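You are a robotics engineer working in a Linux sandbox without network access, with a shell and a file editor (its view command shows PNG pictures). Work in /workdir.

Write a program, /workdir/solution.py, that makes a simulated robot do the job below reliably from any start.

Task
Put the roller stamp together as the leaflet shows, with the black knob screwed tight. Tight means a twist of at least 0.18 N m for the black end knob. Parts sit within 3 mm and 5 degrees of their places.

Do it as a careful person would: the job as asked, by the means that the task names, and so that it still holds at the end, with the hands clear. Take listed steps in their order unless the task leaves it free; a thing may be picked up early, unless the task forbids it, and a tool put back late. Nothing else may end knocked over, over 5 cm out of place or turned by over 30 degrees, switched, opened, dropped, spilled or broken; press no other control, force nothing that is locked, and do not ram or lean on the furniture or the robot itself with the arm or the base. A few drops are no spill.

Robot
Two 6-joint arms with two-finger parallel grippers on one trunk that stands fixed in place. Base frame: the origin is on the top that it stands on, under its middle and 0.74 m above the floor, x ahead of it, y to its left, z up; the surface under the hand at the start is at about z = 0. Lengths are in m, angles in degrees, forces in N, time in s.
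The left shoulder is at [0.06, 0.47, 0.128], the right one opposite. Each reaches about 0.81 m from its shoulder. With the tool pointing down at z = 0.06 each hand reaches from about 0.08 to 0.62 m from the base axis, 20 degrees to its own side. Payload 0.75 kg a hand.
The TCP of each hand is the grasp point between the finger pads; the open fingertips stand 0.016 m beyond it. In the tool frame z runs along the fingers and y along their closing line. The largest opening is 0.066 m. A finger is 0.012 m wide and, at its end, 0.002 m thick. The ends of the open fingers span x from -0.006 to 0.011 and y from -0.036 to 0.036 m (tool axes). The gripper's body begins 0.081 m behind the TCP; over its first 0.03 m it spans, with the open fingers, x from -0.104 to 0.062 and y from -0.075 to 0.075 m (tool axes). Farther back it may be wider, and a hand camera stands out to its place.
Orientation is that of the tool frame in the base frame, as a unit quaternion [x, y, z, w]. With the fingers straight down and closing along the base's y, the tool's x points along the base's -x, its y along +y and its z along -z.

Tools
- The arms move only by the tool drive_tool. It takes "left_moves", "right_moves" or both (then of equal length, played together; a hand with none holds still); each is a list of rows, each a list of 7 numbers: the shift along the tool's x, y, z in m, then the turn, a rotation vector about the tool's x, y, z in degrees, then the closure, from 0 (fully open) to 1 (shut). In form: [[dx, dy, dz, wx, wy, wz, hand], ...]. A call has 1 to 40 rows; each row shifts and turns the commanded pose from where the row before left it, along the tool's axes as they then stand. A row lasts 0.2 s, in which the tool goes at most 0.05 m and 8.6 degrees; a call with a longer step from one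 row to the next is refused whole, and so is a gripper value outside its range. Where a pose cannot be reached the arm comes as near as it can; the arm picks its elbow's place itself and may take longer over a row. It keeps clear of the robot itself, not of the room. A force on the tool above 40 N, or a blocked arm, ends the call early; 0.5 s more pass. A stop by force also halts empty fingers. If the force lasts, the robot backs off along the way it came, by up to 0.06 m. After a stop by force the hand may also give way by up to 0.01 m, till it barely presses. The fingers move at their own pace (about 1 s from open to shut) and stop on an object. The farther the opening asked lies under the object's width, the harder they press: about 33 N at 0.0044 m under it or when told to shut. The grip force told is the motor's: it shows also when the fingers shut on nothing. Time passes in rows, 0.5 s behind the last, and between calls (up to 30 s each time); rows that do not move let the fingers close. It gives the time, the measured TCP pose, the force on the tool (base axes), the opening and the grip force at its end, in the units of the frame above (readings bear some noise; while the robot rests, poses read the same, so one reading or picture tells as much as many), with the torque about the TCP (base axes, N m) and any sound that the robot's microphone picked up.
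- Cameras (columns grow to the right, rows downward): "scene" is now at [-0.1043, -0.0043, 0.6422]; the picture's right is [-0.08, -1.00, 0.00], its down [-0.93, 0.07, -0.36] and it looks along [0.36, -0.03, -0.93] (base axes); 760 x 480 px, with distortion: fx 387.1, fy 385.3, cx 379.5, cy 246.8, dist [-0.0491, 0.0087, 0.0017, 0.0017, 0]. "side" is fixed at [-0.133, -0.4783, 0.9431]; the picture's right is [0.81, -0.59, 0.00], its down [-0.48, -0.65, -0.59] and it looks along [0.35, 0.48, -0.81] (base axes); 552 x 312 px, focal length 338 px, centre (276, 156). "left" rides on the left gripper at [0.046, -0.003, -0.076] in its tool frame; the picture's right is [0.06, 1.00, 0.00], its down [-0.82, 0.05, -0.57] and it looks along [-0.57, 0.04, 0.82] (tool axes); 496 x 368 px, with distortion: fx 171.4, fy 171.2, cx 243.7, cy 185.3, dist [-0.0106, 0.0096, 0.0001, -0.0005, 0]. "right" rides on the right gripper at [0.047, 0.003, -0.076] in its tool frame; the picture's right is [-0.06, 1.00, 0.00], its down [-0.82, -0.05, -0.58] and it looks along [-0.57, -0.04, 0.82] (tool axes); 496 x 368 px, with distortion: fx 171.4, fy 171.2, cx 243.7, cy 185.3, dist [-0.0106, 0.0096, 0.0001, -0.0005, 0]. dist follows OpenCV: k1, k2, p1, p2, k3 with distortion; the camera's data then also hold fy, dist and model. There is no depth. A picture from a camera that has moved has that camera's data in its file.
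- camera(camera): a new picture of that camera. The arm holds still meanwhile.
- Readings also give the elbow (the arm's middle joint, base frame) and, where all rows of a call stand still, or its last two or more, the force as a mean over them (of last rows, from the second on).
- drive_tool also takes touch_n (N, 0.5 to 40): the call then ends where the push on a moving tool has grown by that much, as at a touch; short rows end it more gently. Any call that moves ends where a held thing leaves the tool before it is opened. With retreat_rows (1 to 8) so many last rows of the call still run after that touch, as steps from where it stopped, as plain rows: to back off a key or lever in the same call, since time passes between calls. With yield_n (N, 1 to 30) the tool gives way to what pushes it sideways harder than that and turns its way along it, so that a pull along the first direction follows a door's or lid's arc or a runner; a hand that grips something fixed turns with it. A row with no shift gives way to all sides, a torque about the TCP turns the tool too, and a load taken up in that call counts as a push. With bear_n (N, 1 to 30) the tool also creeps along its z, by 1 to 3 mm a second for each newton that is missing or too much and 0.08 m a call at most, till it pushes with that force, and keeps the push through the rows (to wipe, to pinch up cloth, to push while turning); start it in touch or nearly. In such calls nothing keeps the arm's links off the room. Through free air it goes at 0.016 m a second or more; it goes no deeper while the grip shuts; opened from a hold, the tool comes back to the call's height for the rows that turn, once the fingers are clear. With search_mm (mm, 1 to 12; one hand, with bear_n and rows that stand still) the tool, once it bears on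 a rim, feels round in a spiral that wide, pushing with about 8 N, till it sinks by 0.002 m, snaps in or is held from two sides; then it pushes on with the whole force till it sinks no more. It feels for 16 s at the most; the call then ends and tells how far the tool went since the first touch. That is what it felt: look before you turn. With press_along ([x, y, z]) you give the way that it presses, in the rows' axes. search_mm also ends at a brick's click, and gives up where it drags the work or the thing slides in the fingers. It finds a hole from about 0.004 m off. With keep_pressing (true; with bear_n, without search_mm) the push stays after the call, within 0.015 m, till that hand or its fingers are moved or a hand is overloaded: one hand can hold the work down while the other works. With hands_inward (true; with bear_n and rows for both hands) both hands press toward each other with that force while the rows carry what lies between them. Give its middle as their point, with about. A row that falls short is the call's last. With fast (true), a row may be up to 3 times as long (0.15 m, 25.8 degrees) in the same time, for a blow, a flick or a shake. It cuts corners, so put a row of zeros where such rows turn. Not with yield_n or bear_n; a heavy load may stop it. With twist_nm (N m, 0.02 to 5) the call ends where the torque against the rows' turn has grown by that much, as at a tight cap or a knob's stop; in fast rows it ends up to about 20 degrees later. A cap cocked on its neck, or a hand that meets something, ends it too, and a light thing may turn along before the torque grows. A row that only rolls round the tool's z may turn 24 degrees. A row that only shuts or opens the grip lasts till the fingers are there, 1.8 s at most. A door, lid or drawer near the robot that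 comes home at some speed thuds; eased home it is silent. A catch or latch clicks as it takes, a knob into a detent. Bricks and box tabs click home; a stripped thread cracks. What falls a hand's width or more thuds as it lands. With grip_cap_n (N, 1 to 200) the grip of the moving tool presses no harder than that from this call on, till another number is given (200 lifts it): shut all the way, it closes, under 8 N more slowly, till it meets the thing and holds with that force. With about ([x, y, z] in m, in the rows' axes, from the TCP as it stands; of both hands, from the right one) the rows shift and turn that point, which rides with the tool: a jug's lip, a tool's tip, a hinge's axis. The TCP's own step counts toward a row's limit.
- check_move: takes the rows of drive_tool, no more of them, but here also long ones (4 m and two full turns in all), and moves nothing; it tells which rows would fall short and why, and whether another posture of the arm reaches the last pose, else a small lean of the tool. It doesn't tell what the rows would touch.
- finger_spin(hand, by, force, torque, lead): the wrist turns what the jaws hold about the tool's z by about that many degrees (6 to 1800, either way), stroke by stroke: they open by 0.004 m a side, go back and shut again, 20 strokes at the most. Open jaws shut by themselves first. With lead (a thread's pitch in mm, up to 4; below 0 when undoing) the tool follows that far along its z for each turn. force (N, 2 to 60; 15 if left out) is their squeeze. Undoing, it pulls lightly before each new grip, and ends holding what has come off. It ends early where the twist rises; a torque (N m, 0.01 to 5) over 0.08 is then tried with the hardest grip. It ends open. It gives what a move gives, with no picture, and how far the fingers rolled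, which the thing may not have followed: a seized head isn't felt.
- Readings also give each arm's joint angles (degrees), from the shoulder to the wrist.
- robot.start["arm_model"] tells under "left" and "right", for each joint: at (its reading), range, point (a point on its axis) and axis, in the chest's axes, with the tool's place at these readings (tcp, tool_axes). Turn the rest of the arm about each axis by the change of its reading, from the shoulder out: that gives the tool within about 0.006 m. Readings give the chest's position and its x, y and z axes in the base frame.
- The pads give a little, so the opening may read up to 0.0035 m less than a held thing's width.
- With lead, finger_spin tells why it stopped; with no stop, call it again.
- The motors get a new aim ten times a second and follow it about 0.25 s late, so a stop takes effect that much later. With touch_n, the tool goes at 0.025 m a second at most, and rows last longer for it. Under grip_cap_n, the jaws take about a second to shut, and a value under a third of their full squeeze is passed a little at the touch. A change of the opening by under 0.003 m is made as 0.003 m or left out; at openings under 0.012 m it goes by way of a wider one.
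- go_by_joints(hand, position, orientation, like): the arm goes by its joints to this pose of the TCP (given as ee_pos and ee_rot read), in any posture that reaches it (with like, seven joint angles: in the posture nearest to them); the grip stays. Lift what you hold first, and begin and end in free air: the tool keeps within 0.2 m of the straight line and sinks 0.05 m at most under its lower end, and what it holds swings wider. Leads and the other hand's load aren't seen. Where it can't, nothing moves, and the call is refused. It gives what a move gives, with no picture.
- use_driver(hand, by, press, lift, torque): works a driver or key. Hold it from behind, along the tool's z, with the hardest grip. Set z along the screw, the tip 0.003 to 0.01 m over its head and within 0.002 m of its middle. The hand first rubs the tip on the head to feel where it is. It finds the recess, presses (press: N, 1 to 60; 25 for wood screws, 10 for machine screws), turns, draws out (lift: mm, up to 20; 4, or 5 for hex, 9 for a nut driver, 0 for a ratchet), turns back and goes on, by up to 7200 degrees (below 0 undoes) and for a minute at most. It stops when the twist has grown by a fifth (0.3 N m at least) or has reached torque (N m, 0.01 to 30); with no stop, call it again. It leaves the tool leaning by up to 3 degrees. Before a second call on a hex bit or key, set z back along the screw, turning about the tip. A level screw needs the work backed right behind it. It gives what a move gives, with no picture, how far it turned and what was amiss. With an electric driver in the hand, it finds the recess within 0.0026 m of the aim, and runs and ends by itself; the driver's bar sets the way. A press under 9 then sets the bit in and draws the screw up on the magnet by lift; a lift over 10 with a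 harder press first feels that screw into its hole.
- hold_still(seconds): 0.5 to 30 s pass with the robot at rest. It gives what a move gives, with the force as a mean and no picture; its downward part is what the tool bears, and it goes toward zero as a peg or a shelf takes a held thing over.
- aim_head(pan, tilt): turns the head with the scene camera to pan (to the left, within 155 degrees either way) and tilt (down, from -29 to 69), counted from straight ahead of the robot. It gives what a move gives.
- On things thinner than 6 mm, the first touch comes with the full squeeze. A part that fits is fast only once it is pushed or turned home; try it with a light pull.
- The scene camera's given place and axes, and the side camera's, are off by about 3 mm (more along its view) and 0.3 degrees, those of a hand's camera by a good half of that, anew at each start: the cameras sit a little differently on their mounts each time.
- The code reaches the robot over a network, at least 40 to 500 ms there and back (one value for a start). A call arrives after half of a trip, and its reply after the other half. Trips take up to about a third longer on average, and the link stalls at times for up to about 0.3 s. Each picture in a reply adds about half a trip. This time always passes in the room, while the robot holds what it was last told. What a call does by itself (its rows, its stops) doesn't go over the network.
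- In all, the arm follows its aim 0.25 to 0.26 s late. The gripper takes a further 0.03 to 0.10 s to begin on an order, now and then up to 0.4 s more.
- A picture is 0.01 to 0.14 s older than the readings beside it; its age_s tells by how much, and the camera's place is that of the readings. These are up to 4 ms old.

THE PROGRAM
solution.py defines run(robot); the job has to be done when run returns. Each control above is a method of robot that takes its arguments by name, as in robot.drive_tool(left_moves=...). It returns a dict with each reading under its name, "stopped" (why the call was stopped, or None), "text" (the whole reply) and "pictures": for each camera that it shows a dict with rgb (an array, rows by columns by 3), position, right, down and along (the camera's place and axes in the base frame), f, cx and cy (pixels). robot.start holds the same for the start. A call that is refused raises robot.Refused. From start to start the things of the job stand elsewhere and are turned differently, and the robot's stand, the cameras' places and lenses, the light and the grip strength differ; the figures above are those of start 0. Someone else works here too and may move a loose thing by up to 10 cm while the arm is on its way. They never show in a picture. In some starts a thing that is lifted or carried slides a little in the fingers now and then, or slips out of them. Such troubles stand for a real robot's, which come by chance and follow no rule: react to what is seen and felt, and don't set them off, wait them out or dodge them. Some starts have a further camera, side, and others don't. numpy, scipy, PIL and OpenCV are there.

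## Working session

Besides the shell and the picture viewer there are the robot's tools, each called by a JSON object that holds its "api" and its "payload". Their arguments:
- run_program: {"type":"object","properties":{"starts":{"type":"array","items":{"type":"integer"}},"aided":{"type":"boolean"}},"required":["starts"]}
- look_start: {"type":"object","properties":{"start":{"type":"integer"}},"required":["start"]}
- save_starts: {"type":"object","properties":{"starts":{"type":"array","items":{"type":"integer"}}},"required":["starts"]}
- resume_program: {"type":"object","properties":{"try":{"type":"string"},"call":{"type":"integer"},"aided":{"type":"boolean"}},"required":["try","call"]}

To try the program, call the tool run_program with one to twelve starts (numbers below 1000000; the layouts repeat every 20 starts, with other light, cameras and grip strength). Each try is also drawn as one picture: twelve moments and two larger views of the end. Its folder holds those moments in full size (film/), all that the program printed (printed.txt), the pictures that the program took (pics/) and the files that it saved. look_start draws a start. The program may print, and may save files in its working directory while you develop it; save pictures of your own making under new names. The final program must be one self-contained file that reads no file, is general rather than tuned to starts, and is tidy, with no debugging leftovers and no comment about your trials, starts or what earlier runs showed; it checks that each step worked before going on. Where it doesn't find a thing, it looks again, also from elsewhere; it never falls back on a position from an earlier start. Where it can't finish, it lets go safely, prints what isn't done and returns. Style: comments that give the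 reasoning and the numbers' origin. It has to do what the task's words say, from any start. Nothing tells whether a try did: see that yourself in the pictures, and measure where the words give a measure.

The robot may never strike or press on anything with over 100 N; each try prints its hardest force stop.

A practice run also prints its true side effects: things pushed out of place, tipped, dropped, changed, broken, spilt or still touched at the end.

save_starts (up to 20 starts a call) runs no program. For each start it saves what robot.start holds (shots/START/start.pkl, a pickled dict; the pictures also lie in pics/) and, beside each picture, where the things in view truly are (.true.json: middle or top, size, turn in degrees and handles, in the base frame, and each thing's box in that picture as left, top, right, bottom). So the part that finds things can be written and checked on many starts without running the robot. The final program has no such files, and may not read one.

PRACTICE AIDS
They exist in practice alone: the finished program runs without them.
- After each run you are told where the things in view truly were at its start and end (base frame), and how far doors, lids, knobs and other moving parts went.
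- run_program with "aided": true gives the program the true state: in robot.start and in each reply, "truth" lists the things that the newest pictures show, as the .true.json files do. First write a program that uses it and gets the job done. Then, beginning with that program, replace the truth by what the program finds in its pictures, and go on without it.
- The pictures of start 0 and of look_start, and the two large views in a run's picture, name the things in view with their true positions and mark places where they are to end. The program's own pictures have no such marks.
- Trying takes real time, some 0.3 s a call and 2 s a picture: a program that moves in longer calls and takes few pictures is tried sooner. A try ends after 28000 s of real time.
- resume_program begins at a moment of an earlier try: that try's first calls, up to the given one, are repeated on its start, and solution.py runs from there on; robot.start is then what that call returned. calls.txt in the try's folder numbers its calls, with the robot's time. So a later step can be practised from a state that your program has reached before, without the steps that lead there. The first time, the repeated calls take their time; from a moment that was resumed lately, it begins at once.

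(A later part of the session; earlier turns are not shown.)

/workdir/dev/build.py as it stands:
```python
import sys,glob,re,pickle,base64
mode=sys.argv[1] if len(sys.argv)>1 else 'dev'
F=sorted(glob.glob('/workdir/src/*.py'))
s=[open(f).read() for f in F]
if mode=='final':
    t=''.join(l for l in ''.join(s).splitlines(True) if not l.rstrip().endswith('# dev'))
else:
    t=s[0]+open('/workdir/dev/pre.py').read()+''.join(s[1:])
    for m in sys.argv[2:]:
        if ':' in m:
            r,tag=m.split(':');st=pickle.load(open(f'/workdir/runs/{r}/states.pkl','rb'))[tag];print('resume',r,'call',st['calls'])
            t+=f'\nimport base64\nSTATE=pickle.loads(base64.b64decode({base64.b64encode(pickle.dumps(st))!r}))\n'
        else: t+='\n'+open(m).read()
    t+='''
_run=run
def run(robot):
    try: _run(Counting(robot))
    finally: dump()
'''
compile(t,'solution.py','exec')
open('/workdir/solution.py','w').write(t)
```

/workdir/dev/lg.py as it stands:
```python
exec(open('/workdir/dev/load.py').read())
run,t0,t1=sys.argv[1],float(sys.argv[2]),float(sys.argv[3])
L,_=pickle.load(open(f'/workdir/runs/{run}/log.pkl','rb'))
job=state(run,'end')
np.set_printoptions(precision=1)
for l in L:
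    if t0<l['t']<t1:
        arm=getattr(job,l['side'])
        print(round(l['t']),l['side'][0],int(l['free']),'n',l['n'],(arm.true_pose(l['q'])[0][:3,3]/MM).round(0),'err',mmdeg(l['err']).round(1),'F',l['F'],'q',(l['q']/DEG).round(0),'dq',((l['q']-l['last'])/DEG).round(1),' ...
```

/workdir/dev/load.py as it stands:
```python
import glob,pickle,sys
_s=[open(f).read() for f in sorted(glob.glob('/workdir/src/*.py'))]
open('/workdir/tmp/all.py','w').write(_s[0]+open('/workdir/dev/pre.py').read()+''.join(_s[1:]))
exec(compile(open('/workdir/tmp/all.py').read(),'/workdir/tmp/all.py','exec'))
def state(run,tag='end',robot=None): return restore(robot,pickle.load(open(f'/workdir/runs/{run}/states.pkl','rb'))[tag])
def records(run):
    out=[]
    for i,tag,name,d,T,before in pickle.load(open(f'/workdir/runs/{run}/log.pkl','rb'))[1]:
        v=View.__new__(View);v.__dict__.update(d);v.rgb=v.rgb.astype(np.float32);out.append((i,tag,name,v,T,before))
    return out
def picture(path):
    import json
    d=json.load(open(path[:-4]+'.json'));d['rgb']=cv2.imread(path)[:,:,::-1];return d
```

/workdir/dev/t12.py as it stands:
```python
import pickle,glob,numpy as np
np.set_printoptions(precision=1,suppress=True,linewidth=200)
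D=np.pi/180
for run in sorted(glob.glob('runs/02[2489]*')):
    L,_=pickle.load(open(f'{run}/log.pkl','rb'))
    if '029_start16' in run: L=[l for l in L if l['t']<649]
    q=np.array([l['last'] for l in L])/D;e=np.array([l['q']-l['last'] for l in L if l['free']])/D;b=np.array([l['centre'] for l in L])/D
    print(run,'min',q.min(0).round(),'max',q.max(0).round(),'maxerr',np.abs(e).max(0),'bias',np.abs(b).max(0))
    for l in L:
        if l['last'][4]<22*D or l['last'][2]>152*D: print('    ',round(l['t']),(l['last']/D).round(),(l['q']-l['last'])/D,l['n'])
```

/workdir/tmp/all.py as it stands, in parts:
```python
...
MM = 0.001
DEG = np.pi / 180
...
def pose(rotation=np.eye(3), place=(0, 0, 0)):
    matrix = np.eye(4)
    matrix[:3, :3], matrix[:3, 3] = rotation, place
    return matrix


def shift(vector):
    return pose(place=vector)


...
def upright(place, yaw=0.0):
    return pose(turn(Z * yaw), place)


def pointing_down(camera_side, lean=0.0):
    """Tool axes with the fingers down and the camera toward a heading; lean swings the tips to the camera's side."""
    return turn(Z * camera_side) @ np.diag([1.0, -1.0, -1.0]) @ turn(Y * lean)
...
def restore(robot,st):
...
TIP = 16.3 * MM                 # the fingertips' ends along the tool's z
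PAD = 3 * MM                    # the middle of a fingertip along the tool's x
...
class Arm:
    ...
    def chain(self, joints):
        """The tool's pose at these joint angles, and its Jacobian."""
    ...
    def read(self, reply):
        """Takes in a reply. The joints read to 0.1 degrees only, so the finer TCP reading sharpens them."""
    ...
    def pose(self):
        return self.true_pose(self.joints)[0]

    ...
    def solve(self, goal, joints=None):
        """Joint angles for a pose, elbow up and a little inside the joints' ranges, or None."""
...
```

```bash
cd /workdir && sed -i 's/    if .029_start16. in run/    if not L: continue\n&/' dev/t12.py && python dev/t12.py; cat > dev/r10.py <<'E'
def run(robot):
    job=restore(robot,STATE);arm=job.right
    real=robot.drive_tool
    def down(d,n=1):
        T=arm.chain(arm.joints)[0];v=T[:3,:3].T@np.array([0,0,-d])
        return [[*map(float,v),0,0,0,1.0]]*n
    arm.read(robot.hold_still(seconds=0.5));print(arm.joints/DEG,arm.pose[:3,3]/MM)
    r=robot.check_move(right_moves=down(0.02,4));print(r.keys());print(r['text']);print({k:v for k,v in r.items() if k!='text'})
    r=robot.check_move(right_moves=down(0.005,1));print(r['text']);print({k:v for k,v in r.items() if k!='text'})
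    r=robot.drive_tool(right_moves=down(0.02,3));arm.read(r);print(r['text']);print(arm.joints/DEG,arm.pose[:3,3]/MM,r['stopped'])
    r=robot.drive_tool(right_moves=down(-0.02,1));arm.read(r);print(r['text']);print(arm.joints/DEG,arm.pose[:3,3]/MM,r['stopped'])
    r=robot.drive_tool(right_moves=down(-0.02,2));arm.read(r);print(arm.joints/DEG,arm.pose[:3,3]/MM,r['stopped'])
    DEBUG.pop('job')
E
python dev/build.py dev dev/r10.py "029_start16:put knob 17"
```

```text
runs/024_start0 min [  -2.  -33.   44.  -25.   18. -166.] max [ 75.  43. 156. 105.  91. 164.] maxerr [ 7.2 11.7 16.2  5.3  3.8  7. ] bias [ 7.7 15.2 14.4  8.1  2.1 10. ]
     581 [ 73. -25. 153. -21.  49.  58.] [-0.1 -0.5  0.3 -0.7  0.6  0.2] 34
     582 [ 73. -25. 153. -21.  49.  58.] [ 0.   1.  -0.  -0.  -0.2  0.2] 1
     584 [ 71. -22. 155. -23.  45.  60.] [-0.1 -0.1 -0.1  0.1  0.3  0.1] 2
     586 [ 71. -22. 155. -23.  45.  60.] [-0.3  0.1 -0.   0.1 -0.1 -0.5] 1
     587 [ 71. -22. 155. -23.  45.  60.] [ 0.  -0.8  0.2  0.1 -0.  -0.2] 1
     588 [ 71. -22. 155. -23.  45.  60.] [ 0.3  0.1  0.1 -0.4  0.2  0.8] 1
     590 [ 70. -19. 155. -25.  41.  61.] [-0.   0.5 -0.2 -0.1  0.3  0.2] 2
     592 [ 70. -19. 156. -25.  41.  60.] [-0.1 -0.1 -0.  -0.  -0.2 -0.3] 1
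     593 [ 70. -19. 156. -25.  41.  60.] [-0.1 -0.2  0.2 -0.1 -0.2 -0.2] 1
     596 [ 70. -25. 153. -21.  47.  55.] [ 0.1 -0.2  0.2  0.3 -0.4 -0.2] 4
     782 [ 57.  -5. 139.  86.  20.  82.] [-0.1 -0.1 -0.3 -1.7 -0.5  2.4] 5
     785 [ 57.   2. 136.  94.  21.  72.] [ 0.2  0.2  0.4  3.5 -0.2 -3.7] 4
     786 [ 57.   2. 136.  94.  21.  72.] [ 0.1 -0.2  0.  -0.3  0.1  0.8] 1
     787 [ 57.   2. 136.  94.  21.  72.] [ 0.  -0.2 -0.  -0.  -0.3  0.3] 1
     789 [ 58.   5. 135.  99.  21.  66.] [ 0.   0.2 -0.1  0.1 -0.2 -0.3] 2
     791 [ 58.   5. 135.  99.  21.  66.] [ 0.1 -0.  -0.2 -1.5 -0.1  1.6] 1
     1116 [ 55.  -5. 140.  85.  21.  81.] [-0.2  0.4 -0.3 -0.1 -0.3  0.1] 4
     1118 [ 55.  -5. 140.  85.  21.  81.] [ 0.2 -0.1  0.4  1.4 -0.3 -1. ] 1
     1120 [ 56.   1. 137.  95.  21.  71.] [-0.1  0.4 -0.1  1.6  0.1 -1.6] 4
     1121 [ 56.   1. 137.  95.  21.  71.] [-0.1  0.   0.1 -0.2 -0.2 -0.2] 1
     1122 [ 56.   1. 137.  95.  21.  71.] [ 0.1 -0.1 -0.1 -0.2  0.3  0.4] 1
     1123 [ 56.   1. 137.  95.  21.  71.] [-0.1  0.  -0.1 -0.7 -0.1  0.7] 1
     1125 [ 58.   4. 136. 101.  20.  66.] [ 0.2  0.1 -0.   1.  -0.1 -0.6] 2
     1127 [ 58.   4. 136. 102.  19.  65.] [ 0.  -0.1 -0.2 -1.  -0.2  0.6] 1
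     1128 [ 58.   4. 136. 102.  19.  65.] [ 0.  -0.1  0.2  0.3  0.2 -0.1] 1
     1129 [ 58.   4. 136. 102.  19.  65.] [ 0.   0.1 -0.1 -0.8  0.2  0.9] 1
     1130 [ 58.   4. 136. 102.  19.  65.] [-0.  -0.   0.1 -0.2 -0.2  0.4] 1
     1185 [ 55.  -5. 139.  84.  21.  82.] [-0.1  0.4 -0.2 -0.4  0.1  0.3] 5
     1216 [ 55.  -6. 140.  86.  21.  81.] [ 0.1  0.2  0.3  1.  -0.7 -0.4] 4
     1219 [ 56.   1. 137.  95.  20.  71.] [ 0.1 -0.1  0.2  2.  -0.3 -2. ] 4
     1221 [ 58.   4. 136. 102.  19.  65.] [-0.3  0.1 -0.3 -1.8  0.   1.6] 2
     1222 [ 58.   4. 136. 102.  19.  65.] [-0.1  0.   0.  -0.4 -0.   0.3] 1
     1223 [ 58.   4. 136. 102.  19.  65.] [ 0.1 -0.1  0.1 -0.6 -0.1  0.7] 1
     1224 [ 58.   4. 136. 102.  19.  65.] [ 0.2  0.  -0.3 -0.   0.1  0.3] 1
     1225 [ 58.   4. 136. 102.  19.  65.] [ 0.   0.1 -0.   0.5  0.  -0.2] 1
     1227 [ 58.   4. 136. 103.  19.  65.] [ 0.1 -0.1  0.  -0.1 -0.2  0.1] 1
     1274 [ 56.  -5. 140.  86.  21.  80.] [ 0.2  0.2  0.6  2.6 -0.1 -2.6] 4
     1304 [ 57. -12. 138.  63.  22. 107.] [ 0.   0.8  0.1 -2.6 -0.8  1.7] 18
     1305 [ 57.  -6. 141.  87.  19.  82.] [-0.5 -0.1  0.   0.3 -0.5 -0.3] 5
     1306 [ 57.  -6. 141.  87.  19.  82.] [-0.3  0.2  0.1  1.6  0.4 -1.2] 1
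     1309 [ 57.   0. 138.  97.  19.  70.] [ 0.1  0.   0.1  1.9 -0.1 -2.1] 4
     1311 [ 59.   3. 137. 105.  18.  64.] [-0.3 -0.1 -0.1 -0.3  0.4 -0.1] 2
     1312 [ 59.   3. 137. 105.  18.  64.] [-0.1  0.1 -0.1 -0.  -0.  -0. ] 1
     1314 [ 59.   4. 137. 105.  18.  64.] [-0.1 -0.  -0.   0.5 -0.  -0.2] 1
     1363 [ 56.  -5. 139.  85.  20.  83.] [ 0.2 -0.4  0.3 -1.7  0.1  1.5] 5
     1396 [ 56.  -6. 141.  86.  19.  82.] [-0.1 -0.  -0.3 -1.3 -0.4  1.5] 5
     1399 [ 57.   0. 138.  96.  20.  70.] [-0.1  0.2  0.1  3.5 -0.2 -3.8] 4
     1400 [ 57.   0. 138.  96.  20.  70.] [-0.1  0.1 -0.  -0.4  0.3  0.4] 1
     1402 [ 58.   4. 136. 103.  19.  65.] [-0.4 -0.3 -0.1 -2.2 -0.1  2.1] 2
     1403 [ 58.   4. 136. 103.  19.  65.] [-0.  -0.1  0.4  0.7  0.  -1. ] 1
     1404 [ 58.   4. 136. 103.  19.  65.] [ 0.1 -0.1  0.   0.2 -0.1  0.3] 1
     1406 [ 59.   4. 136. 104.  18.  64.] [-0.2 -0.  -0.1 -0.7  0.3  0.8] 1
     1459 [ 56.  -5. 139.  85.  20.  83.] [ 0.4 -0.1 -0.2 -1.9 -0.1  1.8] 5
     1492 [ 56.  -6. 140.  86.  19.  82.] [-0.2  0.3  0.1  0.1 -1.  -0.4] 5
     1494 [ 56.  -6. 140.  86.  19.  82.] [ 0.2  0.  -0.1  1.  -0.2 -0.1] 1
     1496 [ 57.   1. 137.  96.  20.  71.] [ 0.   0.   0.2  1.4 -0.4 -1.4] 4
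     1497 [ 57.   1. 137.  96.  20.  71.] [ 0.1  0.1  0.1  1.   0.3 -0.9] 1
     1498 [ 57.   1. 137.  96.  20.  71.] [ 0.1  0.1 -0.2 -0.3 -0.2  0.4] 1
     1499 [ 57.   1. 137.  96.  20.  71.] [-0.1 -0.   0.1  0.4 -0.2 -0.6] 1
     1500 [ 57.   1. 137.  96.  20.  71.] [-0.  -0.1  0.  -1.4  0.1  1.3] 1
     1502 [ 57.   1. 137.  96.  20.  71.] [-0.   0.1 -0.1  1.2  0.1 -1.3] 1
     1504 [ 58.   4. 136. 102.  19.  65.] [ 0.1 -0.2  0.  -1.2 -0.4  1.2] 2
     1505 [ 59.   4. 136. 102.  19.  65.] [ 0.1 -0.1 -0.   0.2 -0.1 -0.1] 1
     1564 [ 56.  -5. 139.  86.  21.  81.] [-0.1 -0.3  0.  -0.5  0.2  0.5] 4
     1597 [ 56.  -5. 140.  86.  20.  82.] [-0.6  0.1  0.3  0.3 -0.9 -0.7] 4
     1598 [ 56.  -5. 140.  86.  20.  82.] [-0.6 -0.3  0.1  0.3  1.  -0.6] 1
     1600 [ 57.   1. 137.  95.  20.  71.] [ 0.2  0.1 -0.1  0.2 -0.8 -0.1] 4
     1602 [ 57.   1. 137.  95.  20.  71.] [ 0.1  0.2  0.1  0.7 -0.4 -0.5] 1
     1603 [ 57.   1. 137.  95.  20.  71.] [-0.1  0.1  0.1  1.8  0.3 -1.4] 1
     1605 [ 58.   4. 136. 102.  19.  65.] [-0.2  0.3 -0.1  0.3  0.3 -0.9] 2
     1606 [ 58.   4. 135. 102.  19.  65.] [ 0.2 -0.1 -0.2 -1.2 -0.3  1.6] 1
     1671 [ 56.  -4. 139.  84.  20.  83.] [ 0.   0.6  0.2  0.7  0.2 -0.6] 5
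     1704 [ 56.  -5. 140.  86.  19.  82.] [-0.7 -0.4  0.3 -0.4 -0.6 -0.1] 4
     1705 [ 56.  -5. 140.  86.  19.  82.] [ 0.1  0.1 -0.4 -0.7 -0.3  1.3] 1
     1708 [ 57.   1. 137.  96.  20.  71.] [-0.1 -0.2  0.7  2.4 -0.4 -2.4] 4
     1709 [ 57.   1. 137.  96.  20.  71.] [-0.   0.3 -0.1  0.3  0.2 -0.6] 1
     1710 [ 58.   4. 135. 102.  19.  66.] [-0.1  0.2  0.   0.3 -0.  -0.5] 2
     1712 [ 58.   4. 135. 102.  19.  66.] [ 0.2  0.2 -0.1  0.5 -0.4 -0.4] 1
     1713 [ 58.   4. 135. 102.  19.  66.] [-0.3 -0.1  0.3  0.7  0.2 -1. ] 1
     1714 [ 58.   4. 135. 102.  19.  66.] [ 0.3  0.   0.1  1.1 -0.4 -0.8] 1
     1715 [ 58.   4. 135. 102.  19.  66.] [ 0.   0.   0.   0.6  0.1 -0.4] 1
     1717 [ 59.   4. 135. 103.  19.  65.] [-0.1 -0.  -0.3 -1.5 -0.   1.4] 1
     1780 [ 56.  -4. 139.  84.  21.  82.] [-0.1  0.4  0.3  0.2  0.2 -0.9] 5
     1813 [ 57.  -5. 140.  86.  19.  82.] [-0.7  0.2  0.3  2.1 -0.7 -2.4] 5
     1814 [ 57.  -5. 140.  86.  19.  82.] [-0.1 -0.  -0.  -0.3  0.4  0.3] 1
     1817 [ 58.   1. 137.  96.  20.  71.] [ 0.4  0.   0.2  2.  -0.6 -1.9] 4
     1819 [ 59.   4. 135. 102.  19.  65.] [-0.7  0.2  0.1  0.9  0.5 -1.3] 2
     1820 [ 59.   4. 135. 102.  19.  65.] [-0.1 -0.  -0.3 -1.4 -0.1  1.1] 1
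     1821 [ 59.   4. 135. 102.  19.  65.] [-0.  -0.1  0.3  0.3 -0.  -0.3] 1
     1822 [ 59.   4. 135. 102.  19.  65.] [ 0.1 -0.1 -0.2 -0.8 -0.1  0.7] 1
     1824 [ 59.   4. 135. 103.  18.  65.] [-0.   0.  -0.1 -0.6 -0.1  0.5] 1
     1885 [ 57.  -5. 139.  84.  21.  83.] [ 0.   0.6 -0.6 -0.7  0.4  1.1] 4
     1917 [ 57.  -6. 140.  86.  19.  82.] [-0.2  0.   0.7  1.6 -1.4 -1.2] 5
     1918 [ 57.  -6. 140.  86.  19.  82.] [ 0.   0.   0.1  1.3  0.1 -1.3] 1
     1921 [ 58.   1. 137.  96.  20.  71.] [ 0.5  0.   0.   1.1 -0.7 -0.6] 4
     1922 [ 58.   1. 137.  96.  20.  71.] [-0.1  0.1 -0.1 -0.  -0.1 -0. ] 1
     1923 [ 58.   1. 137.  96.  20.  71.] [-0.2 -0.   0.1  1.   0.  -1. ] 1
     1924 [ 58.   1. 137.  96.  20.  71.] [-0.1 -0.1 -0.   0.3  0.2 -0.4] 1
     1926 [ 59.   4. 136. 101.  20.  66.] [-0.2  0.2  0.2  0.8  0.1 -0.8] 2
     1927 [ 59.   4. 136. 101.  20.  66.] [-0.1 -0.2  0.  -0.1  0.1 -0.1] 1
     1929 [ 59.   4. 136. 103.  19.  65.] [ 0.3 -0.3 -0.   0.5 -0.4 -0.1] 1
     1930 [ 59.   4. 136. 103.  19.  65.] [-0.1 -0.   0.1  0.2  0.1 -0.3] 1
     2024 [ 56.  -5. 139.  86.  21.  82.] [ 0.2 -0.6 -0.2 -0.1 -0.1  0.9] 4
runs/024_start17 min [  -0.  -31.   43.  -23.   18. -166.] max [ 82.  48. 144.  87. 101. 173.] maxerr [  2.    5.6  10.3   1.9   3.9 108.8] bias [1.4 1.7 1.9 2.  1.5 2.4]
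     1054 [ 58.   2. 131.  75.  22.  85.] [-0.3 -0.1 -0.2  0.2  0.  -0.3] 3
     1056 [ 60.   7. 129.  82.  21.  78.] [ 0.2 -0.   0.2  0.9 -0.1 -0.7] 4
     1057 [ 60.   7. 129.  82.  21.  78.] [ 0.1  0.1 -0.1  0.4  0.1 -0.6] 1
     1058 [ 60.   7. 129.  82.  21.  78.] [ 0.  -0.2 -0.1 -1.9 -0.   1.9] 1
     1059 [ 61.  10. 127.  86.  20.  74.] [-0.2 -0.1 -0.1 -0.4 -0.1  0.4] 3
     1060 [ 61.  10. 127.  86.  20.  74.] [-0.1  0.3 -0.1  1.   0.  -1. ] 1
     1061 [ 61.  10. 127.  86.  20.  74.] [-0.1 -0.  -0.  -0.5  0.2  0.3] 1
     1062 [ 62.  10. 127.  87.  18.  75.] [-0.2 -0.1 -0.1  0.   0.4 -0.5] 1
     1304 [ 59.   1. 131.  74.  21.  86.] [ 0.2  0.2 -0.1 -1.1  0.   1.2] 5
runs/024_start4 min [  -0.  -23.   44.  -17.   18. -172.] max [ 74.  46. 145.  90. 109. 169.] maxerr [2.  1.3 1.8 2.5 0.9 2.4] bias [1.2 2.5 1.8 1.9 1.2 2.4]
     914 [ 60.  -1. 135.  76.  19.  83.] [-0.  -0.1 -0.3 -0.3  0.3  0.2] 4
     917 [ 61.   5. 132.  84.  19.  74.] [ 0.2  0.  -0.2 -0.1 -0.4  0.6] 4
     918 [ 61.   5. 132.  84.  19.  74.] [ 0.1  0.1  0.   0.7  0.  -0.4] 1
     919 [ 61.   5. 132.  84.  19.  74.] [-0.2 -0.5 -0.  -2.5  0.3  2.4] 1
     920 [ 61.   5. 132.  84.  19.  74.] [ 0.   0.2 -0.1  0.5 -0.1 -0.6] 1
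     922 [ 62.   8. 130.  90.  19.  69.] [ 0.1  0.1 -0.   0.1 -0.2 -0.3] 2
     924 [ 62.   8. 130.  90.  18.  70.] [-0.1 -0.4 -0.   0.4  0.2 -0.6] 1
     925 [ 62.   8. 130.  90.  18.  70.] [-0.1 -0.   0.  -0.2 -0.   0.3] 1
     1216 [ 60.   0. 134.  74.  21.  85.] [ 0.1 -0.5 -0.3 -0.4  0.   0.4] 5
runs/028_start5 min [  -1.  -35.   50.  -18.   19. -171.] max [100.  39. 151.  99. 110. 163.] maxerr [1.6 1.9 1.8 2.4 0.9 1.7] bias [1.2 2.9 2.3 3.6 0.9 2.1]
     722 [ 57.   1. 136.  91.  21.  68.] [-0.1  0.1 -0.1  0.1  0.1 -0. ] 3
     723 [ 59.   4. 135.  99.  19.  62.] [ 0.1 -0.2  0.2 -0.6 -0.5  0.3] 2
     724 [ 59.   4. 135.  99.  19.  62.] [ 0.1  0.1 -0.1  0.6 -0.2 -0.9] 1
     725 [ 59.   4. 135.  99.  19.  62.] [ 0.   0.1 -0.1  1.3  0.2 -0.9] 1
     726 [ 59.   4. 135.  99.  19.  62.] [-0.  -0.3  0.1  0.7 -0.1 -0.2] 1
     727 [ 59.   4. 135.  99.  19.  62.] [ 0.  -0.1  0.  -0.3 -0.2  0.7] 1
     969 [ 56.  -4. 138.  82.  21.  78.] [ 0.3 -0.3  0.1  0.4  0.1 -0.1] 5
runs/028_start6 min [  -0.  -28.   47.  -17.    5. -169.] max [108.  42. 163. 149. 110. 172.] maxerr [0.9 1.4 1.2 4.7 1.7 5.8] bias [1.1 1.6 1.4 4.7 1.3 4.3]
     1019 [  45.  -21.  163.  112.   10. -125.] [-0.2 -0.2 -0.1  4.7 -0.5 -5.8] 20
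     1020 [  45.  -21.  163.  112.   10. -125.] [ 0.8  0.2  0.   1.7 -0.6 -0.5] 1
     1022 [  45.  -15.  162.  131.   12. -144.] [-0.7  0.1 -0.3 -1.9  0.5  1.9] 4
     1023 [  45.  -15.  162.  131.   12. -144.] [ 0.4  0.1 -0.2  1.  -0.4 -0.8] 1
     1024 [  45.  -15.  162.  131.   12. -144.] [ 0.4 -0.1  0.3  1.9 -0.1 -1.4] 1
     1024 [  45.  -15.  162.  131.   12. -144.] [-0.3  0.2 -0.  -1.4  0.2  0.8] 1
     1026 [  47.  -11.  161.  145.   13. -157.] [ 0.3 -0.  -0.1  1.1  0.  -1.1] 3
     1027 [  47.  -11.  161.  145.   13. -157.] [-0.1  0.3  0.3 -1.1  0.4  1.2] 1
     1028 [  47.  -11.  161.  145.   13. -157.] [-0.2  0.2 -0.4 -1.3  0.2  0.5] 1
     1029 [  47.  -11.  161.  145.   13. -157.] [-0.3 -0.1  0.   0.4  0.1 -0.8] 1
     1030 [  47.  -11.  161.  145.   13. -157.] [-0.2  0.1  0.1  0.2  0.2  0. ] 1
     1031 [  47.  -11.  161.  145.   13. -157.] [-0.3 -0.2 -0.1 -1.6 -0.4  1.4] 1
     1032 [  48.  -11.  160.  149.   11. -160.] [-0.2 -0.1  0.1 -0.3  0.2  0.2] 1
     1036 [  48.  -18.  158.  108.    5. -118.] [ 0.5 -0.3  0.1  1.3 -0.9 -1. ] 8
     1046 [ 28.  -1. 152.  83.  36.  43.] [-0.1 -0.4 -0.   0.4  0.4 -0.2] 3
     1049 [ 23.  -7. 153.  74.  40.  50.] [-0.2 -0.3 -0.2 -1.2  0.4  1.1] 3
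     1115 [ 58.  -2. 137.  79.  21.  83.] [-0.2  0.1  0.1 -0.1 -0.3  0.2] 4
runs/029_start11 min [  -1.  -27.   53.  -27.   20. -166.] max [ 74.  39. 141.  99.  93. 167.] maxerr [1.4 1.4 1.4 1.9 0.9 1.8] bias [1.3 2.  1.8 3.  1.2 3.3]
     610 [ 57.  -4. 138.  83.  21.  86.] [ 0.1  0.3 -0.2  0.9 -0.1 -0.7] 4
     611 [ 57.   2. 135.  91.  21.  76.] [-0.2  0.  -0.1 -0.1  0.6 -0.1] 4
     613 [ 59.   5. 134.  98.  21.  70.] [-0.2  0.1 -0.1 -0.1  0.4 -0.2] 2
     614 [ 59.   5. 134.  99.  20.  70.] [ 0.1 -0.4 -0.1 -0.7 -0.2  0.2] 1
     614 [ 59.   5. 134.  99.  20.  70.] [ 0.1  0.1  0.2  0.2 -0.3 -0. ] 1
     615 [ 59.   5. 134.  99.  20.  70.] [ 0.1  0.1 -0.1  0.3  0.2 -0. ] 1
     616 [ 59.   5. 134.  99.  20.  70.] [ 0.1 -0.1  0.2  1.2 -0.2 -0.4] 1
     853 [ 56.  -4. 138.  82.  22.  86.] [ 0.1  0.   0.2 -0.1  0.  -0.4] 5
runs/029_start14 min [  -1.  -34.   54. -119.   10. -172.] max [ 87.  41. 154.  23. 103. 170.] maxerr [0.8 1.3 2.7 1.7 0.9 1.1] bias [0.7 2.1 1.4 2.  0.9 1. ]
     182 [ 76. -24. 153.   4.  51. -31.] [-0.8  0.2 -0.  -0.2  0.3 -0. ] 2
     182 [ 76. -24. 153.   4.  51. -31.] [-0.1 -0.2  0.1 -0.1 -0.1  0.4] 1
     184 [ 76. -22. 154.   4.  47. -31.] [ 0.4 -0.2  0.2 -0.1 -0.1  0.3] 2
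     184 [ 76. -22. 154.   4.  47. -31.] [ 0.4  0.3 -0.1 -0.1  0.   0. ] 1
     185 [ 76. -22. 154.   4.  47. -31.] [-0.  -0.2 -0.1  0.  -0.  -0.3] 1
     186 [ 76. -22. 154.   4.  47. -31.] [ 0.  -0.   0.1 -0.1 -0.   0.6] 1
     619 [  84.  -10.  136.  -52.   17. -120.] [-0.3 -0.   0.5 -0.9  0.9  0.7] 40
     621 [ 84.  -4. 139. -84.  14. -87.] [ 0.   0.1  0.  -0.1  0.2  0.1] 6
     623 [  81.    1.  137. -109.   10.  -66.] [ 0.1 -0.   0.1  1.1  0.2 -1. ] 5
     624 [  80.    5.  136. -119.   11.  -56.] [-0.5  0.1 -0.2 -0.9 -0.5  0.6] 2
     625 [  80.    5.  136. -119.   11.  -56.] [ 0.  -0.3 -0.   0.4 -0.2 -0.3] 1
     626 [  80.    5.  136. -119.   11.  -56.] [ 0.2  0.1  0.1  1.1  0.3 -1. ] 1
     627 [  81.    5.  136. -118.   11.  -56.] [-0.  -0.1  0.1 -1.2 -0.   0.8] 1
     848 [ 82.  -5. 140. -83.  11. -91.] [ 0.5 -0.1  0.2 -1.2 -0.3  1.1] 6
     851 [  83.  -10.  137.  -47.   14. -128.] [ 0.6 -0.3  0.4 -0.9 -0.3  0.7] 7
runs/029_start16 min [   0.  -32.   41.  -19.    8. -170.] max [ 74.  58. 155.  18. 122. 169.] maxerr [1.  1.6 1.  7.7 0.8 7.8] bias [0.7 1.4 2.  2.7 1.  2.7]
     401 [ 63. -26. 153.   2.  34.  -7.] [ 0.2 -0.6  0.1 -1.1 -0.3  1. ] 23
     402 [ 63. -26. 153.   2.  34.  -7.] [ 0.1  0.6 -0.1 -0.2  0.1  0.2] 1
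     403 [ 64. -22. 154.   2.  29.  -7.] [-0.7 -0.   0.   0.1  0.6 -0.8] 2
     404 [ 64. -22. 154.   2.  29.  -7.] [-0.1  0.2  0.1  0.   0.2  0.1] 1
     405 [ 64. -22. 154.   2.  29.  -7.] [ 0.3 -0.5 -0.3 -0.3 -0.1  0.1] 1
     405 [ 64. -22. 154.   2.  29.  -7.] [ 0.   0.4 -0.1  0.6 -0.1 -0.5] 1
     406 [ 64. -22. 154.   2.  29.  -7.] [-0.  -0.3  0.   0.1  0.2  0.2] 1
     407 [ 64. -19. 155.   2.  25.  -6.] [ 0.   0.1 -0.  -0.6  0.1  1. ] 2
     408 [ 64. -19. 155.   2.  25.  -6.] [ 0.1  0.1  0.  -0.1 -0.1 -0.1] 1
     409 [ 66. -18. 154.  -4.  26.   2.] [ 0.1  0.2 -0.4 -0.4  0.   0.6] 2
     410 [ 66. -18. 154.  -4.  26.   2.] [ 0.1 -0.1 -0.1  0.  -0.1 -0. ] 1
     411 [ 66. -18. 154.  -4.  26.   2.] [ 0.1 -0.1  0.1 -0.3 -0.2  0.9] 1
     648 [ 57. -23. 148.  17.   8. -20.] [ 0.7 -1.1  0.3 -7.7 -0.2  7.8] 19
runs/029_start19 min [  -1.  -29.   38.  -30.   19. -173.] max [100.  46. 152.  99.  98. 166.] maxerr [0.8 1.9 2.  1.9 1.3 1.5] bias [1.2 3.4 2.8 3.  1.5 1.8]
     776 [ 53.  -7. 141.  82.  22.  80.] [-0.2 -0.2 -0.  -0.7  0.   0.3] 4
     778 [ 54.  -1. 140.  92.  20.  70.] [-0.3  0.1  0.   0.9  0.3 -0.9] 3
     779 [ 54.  -1. 140.  92.  20.  70.] [ 0.3 -0.5 -0.3 -0.5 -0.6  0.7] 1
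     780 [ 54.  -1. 140.  92.  20.  70.] [-0.1  0.1  0.1 -0.6  0.1  0.6] 1
     781 [ 54.  -1. 140.  92.  20.  70.] [ 0.1 -0.5  0.1 -0.4 -0.2  0.6] 1
     782 [ 54.  -1. 140.  92.  20.  70.] [-0.  -0.2  0.1  0.4  0.2 -0.5] 1
     784 [ 56.   2. 139.  98.  20.  65.] [-0.2  0.3 -0.1 -1.2 -0.   0.6] 2
     785 [ 56.   2. 139.  98.  20.  65.] [ 0.  -0.2  0.  -0.4 -0.1  0.5] 1
     786 [ 56.   2. 139.  99.  19.  64.] [-0.1 -0.1  0.3 -0.5  0.2  0.2] 1
     787 [ 56.   2. 139.  99.  19.  64.] [-0.   0.4 -0.1  0.4  0.1 -0.1] 1
     788 [ 56.   2. 139.  99.  19.  64.] [ 0.2 -0.  -0.1  0.6 -0.5 -0.2] 1
     789 [ 56.   2. 139.  99.  19.  64.] [ 0.2 -0.1  0.2  0.1 -0.2  0.1] 1
     790 [ 56.   2. 139.  99.  19.  64.] [-0.2  0.  -0.3 -0.7  0.1  0.5] 1
     791 [ 56.   2. 139.  99.  19.  64.] [-0.1  0.   0.2  1.5  0.  -1.5] 1
     1045 [ 54.  -7. 142.  82.  22.  80.] [ 0.3 -0.3 -0.4 -1.   0.5  1.5] 5
resume 029_start16 call 497
```

{"api": "resume_program", "payload": {"try": "029_start16", "call": 499, "aided": true}}

```text
start 16: the program ran to its end; ended at 652 s after 6 calls; force stops 0; side effects: rs nut is still touched; picture: runs/030_start16/film.png
truly, at the start (base frame, m): roller stamp body middle [0.27, 0.058, 0.036], turned 51.0 degrees; teal dot wheel middle [0.183, 0.258, 0.015], turned -18.0 degrees; white spacer middle [0.235, -0.181, 0.013], turned -163.0 degrees; yellow star wheel middle [0.271, 0.327, 0.015], turned 145.0 degrees; white spacer middle [0.164, -0.263, 0.012], turned -27.0 degrees; pink heart wheel middle [0.196, 0.342, 0.015], turned 82.0 degrees; side plate middle [0.337, -0.194, 0.014], turned -144.0 degrees; black end knob middle [0.272, -0.093, 0.012], turned -25.0 degrees; wheel board middle [0.268, 0.317, 0.005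], turned -94.0 degrees; spacer board middle [0.238, -0.192, 0.009], turned -112.0 degrees
truly, at the end (base frame, m): roller stamp body middle [0.211, 0.033, 0.036], turned -86.0 degrees; teal dot wheel middle [0.214, -0.015, 0.01], turned 94.0 degrees; white spacer middle [0.215, -0.015, 0.02], turned -112.0 degrees; yellow star wheel middle [0.215, -0.016, 0.03], turned -57.0 degrees; white spacer middle [0.214, -0.015, 0.04], turned 22.0 degrees; pink heart wheel middle [0.214, -0.015, 0.05], turned 44.0 degrees; side plate middle [0.213, 0.013, 0.059], turned -86.0 degrees; black end knob middle [0.232, -0.193, 0.136], turned -27.0 degrees; spacer board middle [0.242, -0.191, 0.009], turned -112.0 degrees; wheel board middle [0.267, 0.317, 0.005], turned -94.0 degrees; roller stamp leaflet middle [0.53, 0.022, 0.133], turned -91.0 degrees
yaw': -27.0, 'tilt': 7, 'foot_top_z': [0.098, 0.117]}, {'name': 'spacer board', 'centre': [0.242, -0.191, 0.009], 'size': [0.18, 0.18, 0.017], 'yaw': -112.0, 'tilt': 0, 'foot_top_z': [0.0, 0.017]}, {'name': 'wheel board', 'centre': [0.267, 0.317, 0.005], 'size': [0.18, 0.18, 0.009], 'yaw': -94.0, 'tilt': 0, 'foot_top_z': [0.0, 0.009]}, {'name': 'roller stamp leaflet', 'centre': [0.53, 0.022, 0.133], 'size': [0.42, 0.193, 0.265], 'yaw': -91.0, 'tilt': 0, 'foot_top_z': [0.0, 0.265]}], 'pictures': {}}
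time: 650.2
left_ee_pos: [0.3545, 0.4722, 0.2256]
left_ee_rot: [-0.041, 0.999, 0.004, 0.002]
left_ft_force: [0.2, 0.4, 0.3]
left_torque: [-0.01, 0.04, -0.02]
left_gripper_width: 0.0544
left_gripper_force: 0.0
left_joint angles: [-0.1, -12.3, 0.0, 104.0, -0.5, 88.2, 4.5]
left_elbow: [0.0538, 0.47, 0.4341]
right_ee_pos: [0.2313, -0.1926, 0.1034]
right_ee_rot: [-0.463, 0.786, 0.193, 0.361]
right_ft_force: [1.1, 0.1, 4.0]
right_torque: [-0.09, 0.11, 0.01]
right_gripper_width: 0.0248
right_gripper_force: 29.9
right_joint angles: [58.0, -21.1, 0.0, 151.2, 19.7, 1.7, -22.5]
right_elbow: [0.0321, -0.515, 0.4292]
right hand out of reach, approached as far as the arm can: row 2 (row 2: the arm can't take that pose from this posture; short by 0.016 m and 0.0 degrees)
right joints allow a turn about the tool's z of: [260.0, -170.0]
chest position: [-0.0001, -0.0, 0.128]
chest axes: [[1.0, 0.0, 0.0], [0.0, 1.0, 0.0], [0.0, 0.0, 1.0]]
head pan, tilt: [0.0, 66.0]
[ 57.95 -21.14 151.22  19.68   1.7  -22.52] [ 230.88 -196.77  100.15] None
time: 651.1
left_ee_pos: [0.3545, 0.4722, 0.2256]
left_ee_rot: [-0.041, 0.999, 0.004, 0.002]
left_ft_force: [0.3, -0.2, 0.0]
left_torque: [0.03, 0.0, -0.03]
left_gripper_width: 0.0544
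left_gripper_force: 0.1
left_joint angles: [-0.1, -12.3, 0.0, 104.0, -0.5, 88.2, 4.5]
left_elbow: [0.0538, 0.47, 0.4341]
right_ee_pos: [0.2265, -0.1955, 0.1129]
right_ee_rot: [-0.469, 0.788, 0.192, 0.35]
right_ft_force: [-0.9, 0.0, -5.7]
right_torque: [0.03, -0.03, 0.01]
right_gripper_width: 0.0248
right_gripper_force: 29.4
right_joint angles: [58.0, -23.9, 0.0, 150.1, 10.4, 6.8, -13.4]
right_elbow: [0.025, -0.5272, 0.4259]
right joints allow a turn about the tool's z of: [190.0, -170.0]
chest position: [-0.0001, -0.0, 0.128]
chest axes: [[1.0, 0.0, 0.0], [0.0, 1.0, 0.0], [0.0, 0.0, 1.0]]
head pan, tilt: [0.0, 66.0]
[ 57.98 -23.88 150.14  10.39   6.82 -13.41] [ 226.55 -200.36  109.56] None
[ 58.25 -29.35 145.31   3.59  17.1   -6.5 ] [ 225.75 -200.74  147.59] None
```

```bash
cd /workdir && head -c 3500 runs/030_start16/printed.txt | cut -c1-900; python dev/lg.py 024_start0 0 3000 | awk '{print}' | python -c "
import sys,re
for l in sys.stdin:
    m=re.search(r'dq \[(.*?)\]',l);v=[abs(float(x)) for x in m.group(1).split()]
    if max(v[:3])>3: print(l.rstrip())"; python dev/lg.py 024_start17 0 3000 | python -c "
import sys,re
for l in sys.stdin:
    m=re.search(r'dq \[(.*?)\]',l);v=[abs(float(x)) for x in m.group(1).split()]
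    if max(v[:3])>3 or v[5]>8: print(l.rstrip())"
```

```text
[ 57.33 -24.38 148.91  10.19   7.71 -13.1 ] [ 231.8  -198.16  118.49]
dict_keys(['stopped', 'text', 'right hand would fall short', 'truth', 'pictures'])
right hand would fall short: row 2, 3, 4 (row 2: the arm can't take that pose from this posture; short by 0.017 m and 0.0 degrees; another posture of the arm reaches the last pose)
{'stopped': None, 'right hand would fall short': "row 2, 3, 4 (row 2: the arm can't take that pose from this posture; short by 0.017 m and 0.0 degrees; another posture of the arm reaches the last pose)", 'truth': [{'name': 'roller stamp body', 'centre': [0.211, 0.033, 0.036], 'size': [0.13, 0.038, 0.072], 'yaw': -86.0, 'tilt': 0, 'foot_top_z': [0.0, 0.072]}, {'name': 'teal dot wheel', 'centre': [0.214, -0.015, 0.01], 'size': [0.046, 0.043, 0.012], 'yaw': 94.0, 'tilt': 0, 'foot_top_z': [0.004, 0.016]}, {'name': 'white spacer', 'centre': [0.215, -0.015, 0.02], 'size': [0.028, 0.027, 0.008], 'yaw': -112.0, 'tilt': 0, 'foot_top_z': [0.016, 0.024]}, {'name': 'yellow star wheel', 'centre': [0.215, -0.016, 0.03], 'size': [0.046, 0.043, 0.012], 'yaw': -57.0, 'tilt': 0, 'foot_top_z': [0.024, 0.036]}, {'name': 'white spacer', 'centre': [0.214, -0.015, 0.04], 'size': [0.028, 0.027, 0.008], 'yaw': 2
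every row is in reach
{'stopped': None, 'every row is in reach': '', 'truth': [{'name': 'roller stamp body', 'centre': [0.211, 0.033, 0.036], 'size': [0.13, 0.038, 0.072], 'yaw': -86.0, 'tilt': 0, 'foot_top_z': [0.0, 0.072]}, {'name': 'teal dot wheel', 'centre': [0.214, -0.015, 0.01], 'size': [0.046, 0.043, 0.012], 'yaw': 94.0, 'tilt': 0, 'foot_top_z': [0.004, 0.016]}, {'name': 'white spacer', 'centre': [0.215, -0.015, 0.02], 'size': [0.028, 0.027, 0.008], 'yaw': -112.0, 'tilt': 0, 'foot_top_z': [0.016, 0.024]}, {'name': 'yellow star wheel', 'centre': [0.215, -0.016, 0.03], 'size': [0.046, 0.043, 0.012], 'yaw': -57.0, 'tilt': 0, 'foot_top_z': [0.024, 0.036]}, {'name': 'white spacer', 'centre': [0.214, -0.015, 0.04], 'size': [0.028, 0.027, 0.008], 'yaw': 22.0, 'tilt': 0, 'foot_top_z': [0.036, 0.044]}, {'name': 'pink heart wheel', 'centre': [0.214, -0.015, 0.05], 'size': [0.046, 0.043, 0.012], 'yaw': 44.0, 'til
1104 r 1 n 18 [ 378. -463.  229.] err [18.6  7.   8.7  0.9 -1.3  0. ] F [-5.8, -0.3, -3.3] q [  2.  -8. 100.  -1.  86.  -3.] dq [ 0.7  2.6 -4.3  0.9  0.4  0.6] bias [-0.6 -0.5 -1.5  1.1  0.6  1.4]
1204 r 1 n 19 [ 384. -461.  229.] err [24.   9.2  8.9  0.9 -1.9 -0.3] F [-5.7, -0.1, -3.5] q [ 3. -8. 99. -2. 85. -2.] dq [ 1.1  3.2 -5.   0.9 -0.2  1.3] bias [-0.8 -1.6  0.   1.2 -0.4  2.6]
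1234 r 1 n 12 [228. -46. 112.] err [  8.3 -27.3  -2.8  -2.2  -0.3   0.1] F [-2.7, -8.9, -1.3] q [70. 23. 81. -3. 76. 35.] dq [-1.7 -3.   5.4 -1.1 -0.4 -1.6] bias [-2.2 -4.4  4.9  0.3 -0.1  1.1]
1293 r 1 n 19 [ 390. -457.  230.] err [30.4 13.1 10.3  1.1 -1.4 -0.4] F [-6.6, -0.8, -4.1] q [ 3. -6. 97. -1. 86. -2.] dq [ 1.6  4.8 -6.9  1.1  0.7  2. ] bias [-1.  -1.  -1.4  1.3  1.   3.5]
1320 r 1 n 12 [227. -47. 121.] err [  8.7 -29.5   6.   -2.   -0.5   0.1] F [-3.2, -9.2, -1.9] q [71. 22. 80. -3. 77. 35.] dq [-1.8 -4.   5.3 -1.2  0.4 -1.7] bias [-2.7 -5.7  5.2  0.1  0.8  1.5]
1383 r 1 n 19 [ 399. -452.  229.] err [39.4 17.6  9.4  1.1 -1.3 -0.4] F [-6.2, 0.6, -3.8] q [ 4. -5. 95. -1. 86. -1.] dq [ 2.4  6.6 -8.7  1.   0.8  2.7] bias [-1.1 -1.  -1.8  1.4  1.5  4.4]
1412 r 1 n 12 [233. -61. 124.] err [ 14.5 -41.9   9.5  -1.9  -0.1   0.2] F [-2.0, -8.4, -2.3] q [69. 20. 83. -3. 77. 34.] dq [-3.2 -5.9  7.5 -0.8  0.1 -3.2] bias [-3.6 -7.4  6.3  0.3  1.8  1.7]
1479 r 1 n 19 [ 408. -451.  233.] err [48.  18.8 13.5  1.  -1.9 -0.4] F [-6.7, 0.4, -4.0] q [ 4. -3. 93. -1. 86. -1.] dq [  2.6   7.8 -10.9   0.9   1.1   3. ] bias [-1.2 -1.4 -1.8  1.5  1.3  5.1]
1512 r 1 n 12 [233. -68. 127.] err [ 16.6 -46.9  11.6  -2.2   0.1   0.3] F [-2.7, -7.8, -1.7] q [69. 19. 84. -3. 77. 33.] dq [-3.7 -6.5  7.9 -0.8  0.7 -3.9] bias [-4.  -8.7  7.9  0.7  1.5  1.9]
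1584 r 1 n 18 [ 411. -449.  235.] err [50.9 21.4 14.5  0.6 -2.  -0.1] F [-6.3, -0.5, -3.2] q [ 5. -3. 92. -2. 86. -0.] dq [  3.2   8.3 -11.6   0.5   1.3   3.2] bias [-1.2 -1.3 -2.3  1.5  1.7  5.6]
1613 r 1 n 12 [237. -73. 131.] err [ 19.4 -51.4  16.   -2.1   0.1  -0.1] F [-3.2, -7.4, -2.4] q [68. 18. 85. -3. 77. 33.] dq [-4.3 -7.3  8.2 -0.7  1.  -4.1] bias [-4.6 -9.6  8.5  0.8  1.5  2.2]
1690 r 1 n 19 [ 419. -445.  238.] err [59.1 25.2 17.7  0.2 -2.4 -0.1] F [-6.7, 0.3, -3.4] q [ 6. -1. 90. -2. 87.  0.] dq [  4.    9.7 -13.8   0.1   1.7   4.1] bias [-1.5 -1.8 -2.2  1.6  1.4  6.6]
1723 r 1 n 12 [238. -83. 130.] err [ 21.3 -60.3  15.3  -2.8   0.7   0.3] F [-3.5, -7.9, -2.3] q [67. 17. 87. -3. 77. 32.] dq [-5.1 -8.1  9.6 -0.6  1.3 -5.3] bias [ -5.6 -11.3  10.3   1.5   1.5   2. ]
1800 r 1 n 18 [ 428. -442.  236.] err [68.3 28.  16.1 -0.2 -3.  -0. ] F [-7.4, 0.5, -3.7] q [ 6.  0. 89. -3. 86.  1.] dq [  4.6  11.1 -15.2  -0.4   1.1   4.6] bias [-1.4 -2.1 -2.   1.2  1.1  7.7]
1831 r 1 n 12 [241. -89. 134.] err [ 24.9 -65.7  18.7  -3.    1.   -0.2] F [-2.5, -7.5, -2.0] q [66. 16. 87. -3. 78. 31.] dq [-6.  -8.7  9.8 -0.4  2.  -5.7] bias [ -6.1 -12.9  11.6   1.7   1.9   2.9]
1904 r 1 n 19 [ 431. -437.  238.] err [70.8 32.6 17.5 -0.2 -2.9 -0.1] F [-7.1, -0.9, -3.6] q [ 7.  1. 88. -3. 87.  2.] dq [  5.3  11.7 -16.2  -0.4   1.6   5.4] bias [-1.5 -2.6 -1.9  1.2  1.4  8.3]
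1936 r 1 n 12 [244. -96. 136.] err [ 30.8 -74.   21.2  -2.9   1.2  -0.2] F [-2.3, -7.0, -2.1] q [65. 15. 88. -3. 78. 30.] dq [-7.2 -9.7 10.8 -0.2  2.  -7. ] bias [ -7.  -13.9  12.2   1.9   2.1   2.6]
2044 r 1 n 19 [ 430. -432.  234.] err [70.2 37.6 14.4 -0.3 -3.7 -0.2] F [-7.1, -0.2, -4.0] q [ 8.  0. 89. -3. 85.  3.] dq [  6.2  11.2 -14.9  -0.7   0.1   6.4] bias [-1.6 -4.3 -0.3  1.6  0.8  8.9]
648 r 1 n 12 [244. -40. 109.] err [ -7.7 -29.9  -5.8  -0.7   0.5   0.7] F [1.3, 0.9, 0.5] q [ 67.  25.  78.   0.  78. 154.] dq [-0.6 -5.6 10.3  0.2 -3.9 -1.3] bias [-0.   0.3 -0.6  1.2  0.2 -1. ]
930 r 1 n 30 [271. -18. 114.] err [ 21.3   1.4  -0.6  -1.8  -0.6 106.9] F [0.9, 4.8, 2.3] q [66. 30. 68. -0. 81. 50.] dq [  -2.     3.4   -5.5   -0.6    3.8 -108.8] bias [-0.1 -0.4 -0.2  1.  -0.5 -1.1]
```

```bash
cd /workdir && cat > dev/t13.py <<'E'
exec(open('/workdir/dev/load.py').read())
job=state('029_start11','end');arm=job.left
grip = pose(pointing_down(0, 45 * DEG), [-95 * MM, 0, 42 * MM]) @ shift([-PAD, 0, -TIP])
for y in (-0.08,-0.02,0.04):
  for x in (0.17,0.19,0.21,0.23,0.25):
    o=[]
    for yaw in range(-118,-61,7):
        B=upright((x,y,0),yaw*DEG)
        q=[arm.solve(shift(Z*up)@B@grip@shift(Z*-back)) for back,up in((0,0),(0.04,0),(0.04,0.035))]
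        o.append('%3.0f'%(min(j[4] for j in q)/DEG) if all(j is not None for j in q) else '  -')
    print(x,y,*o)
print(list(range(-118,-61,7)))
E
python dev/t13.py
```

```text
0.17 -0.08  47  40  32  24  16  -4   6  14  22
0.19 -0.08  50  42  34  26  18  -6  -1  12  20
0.21 -0.08  52  44  37  29  20  12  -1   9  18
0.23 -0.08  54  46  39  31  23  14  -2   7  15
0.25 -0.08  56  48  41  33  25  17   8   4  13
0.17 -0.02  49  42  35  27 -16  -8   4  14  22
0.19 -0.02  51  44  37  30  22 -10   -  11  20
0.21 -0.02  53  46  39  32  24 -12  -5   8  17
0.23 -0.02  55  48  41  34  26  18  -7   5  14
0.25 -0.02  57  50  43  36  28  20  -9   -  12
0.17 0.04  52  46  39  32  24 -12   -  14  23
0.19 0.04  54  48  41  34  26 -14  -8  10  20
0.21 0.04  56  50  43  36  29 -17  -9   5  17
0.23 0.04  58  52  45  38  31  23 -11   -  13
0.25 0.04  60  53  47  40  33  25 -14  -7   9
[-118, -111, -104, -97, -90, -83, -76, -69, -62]
```

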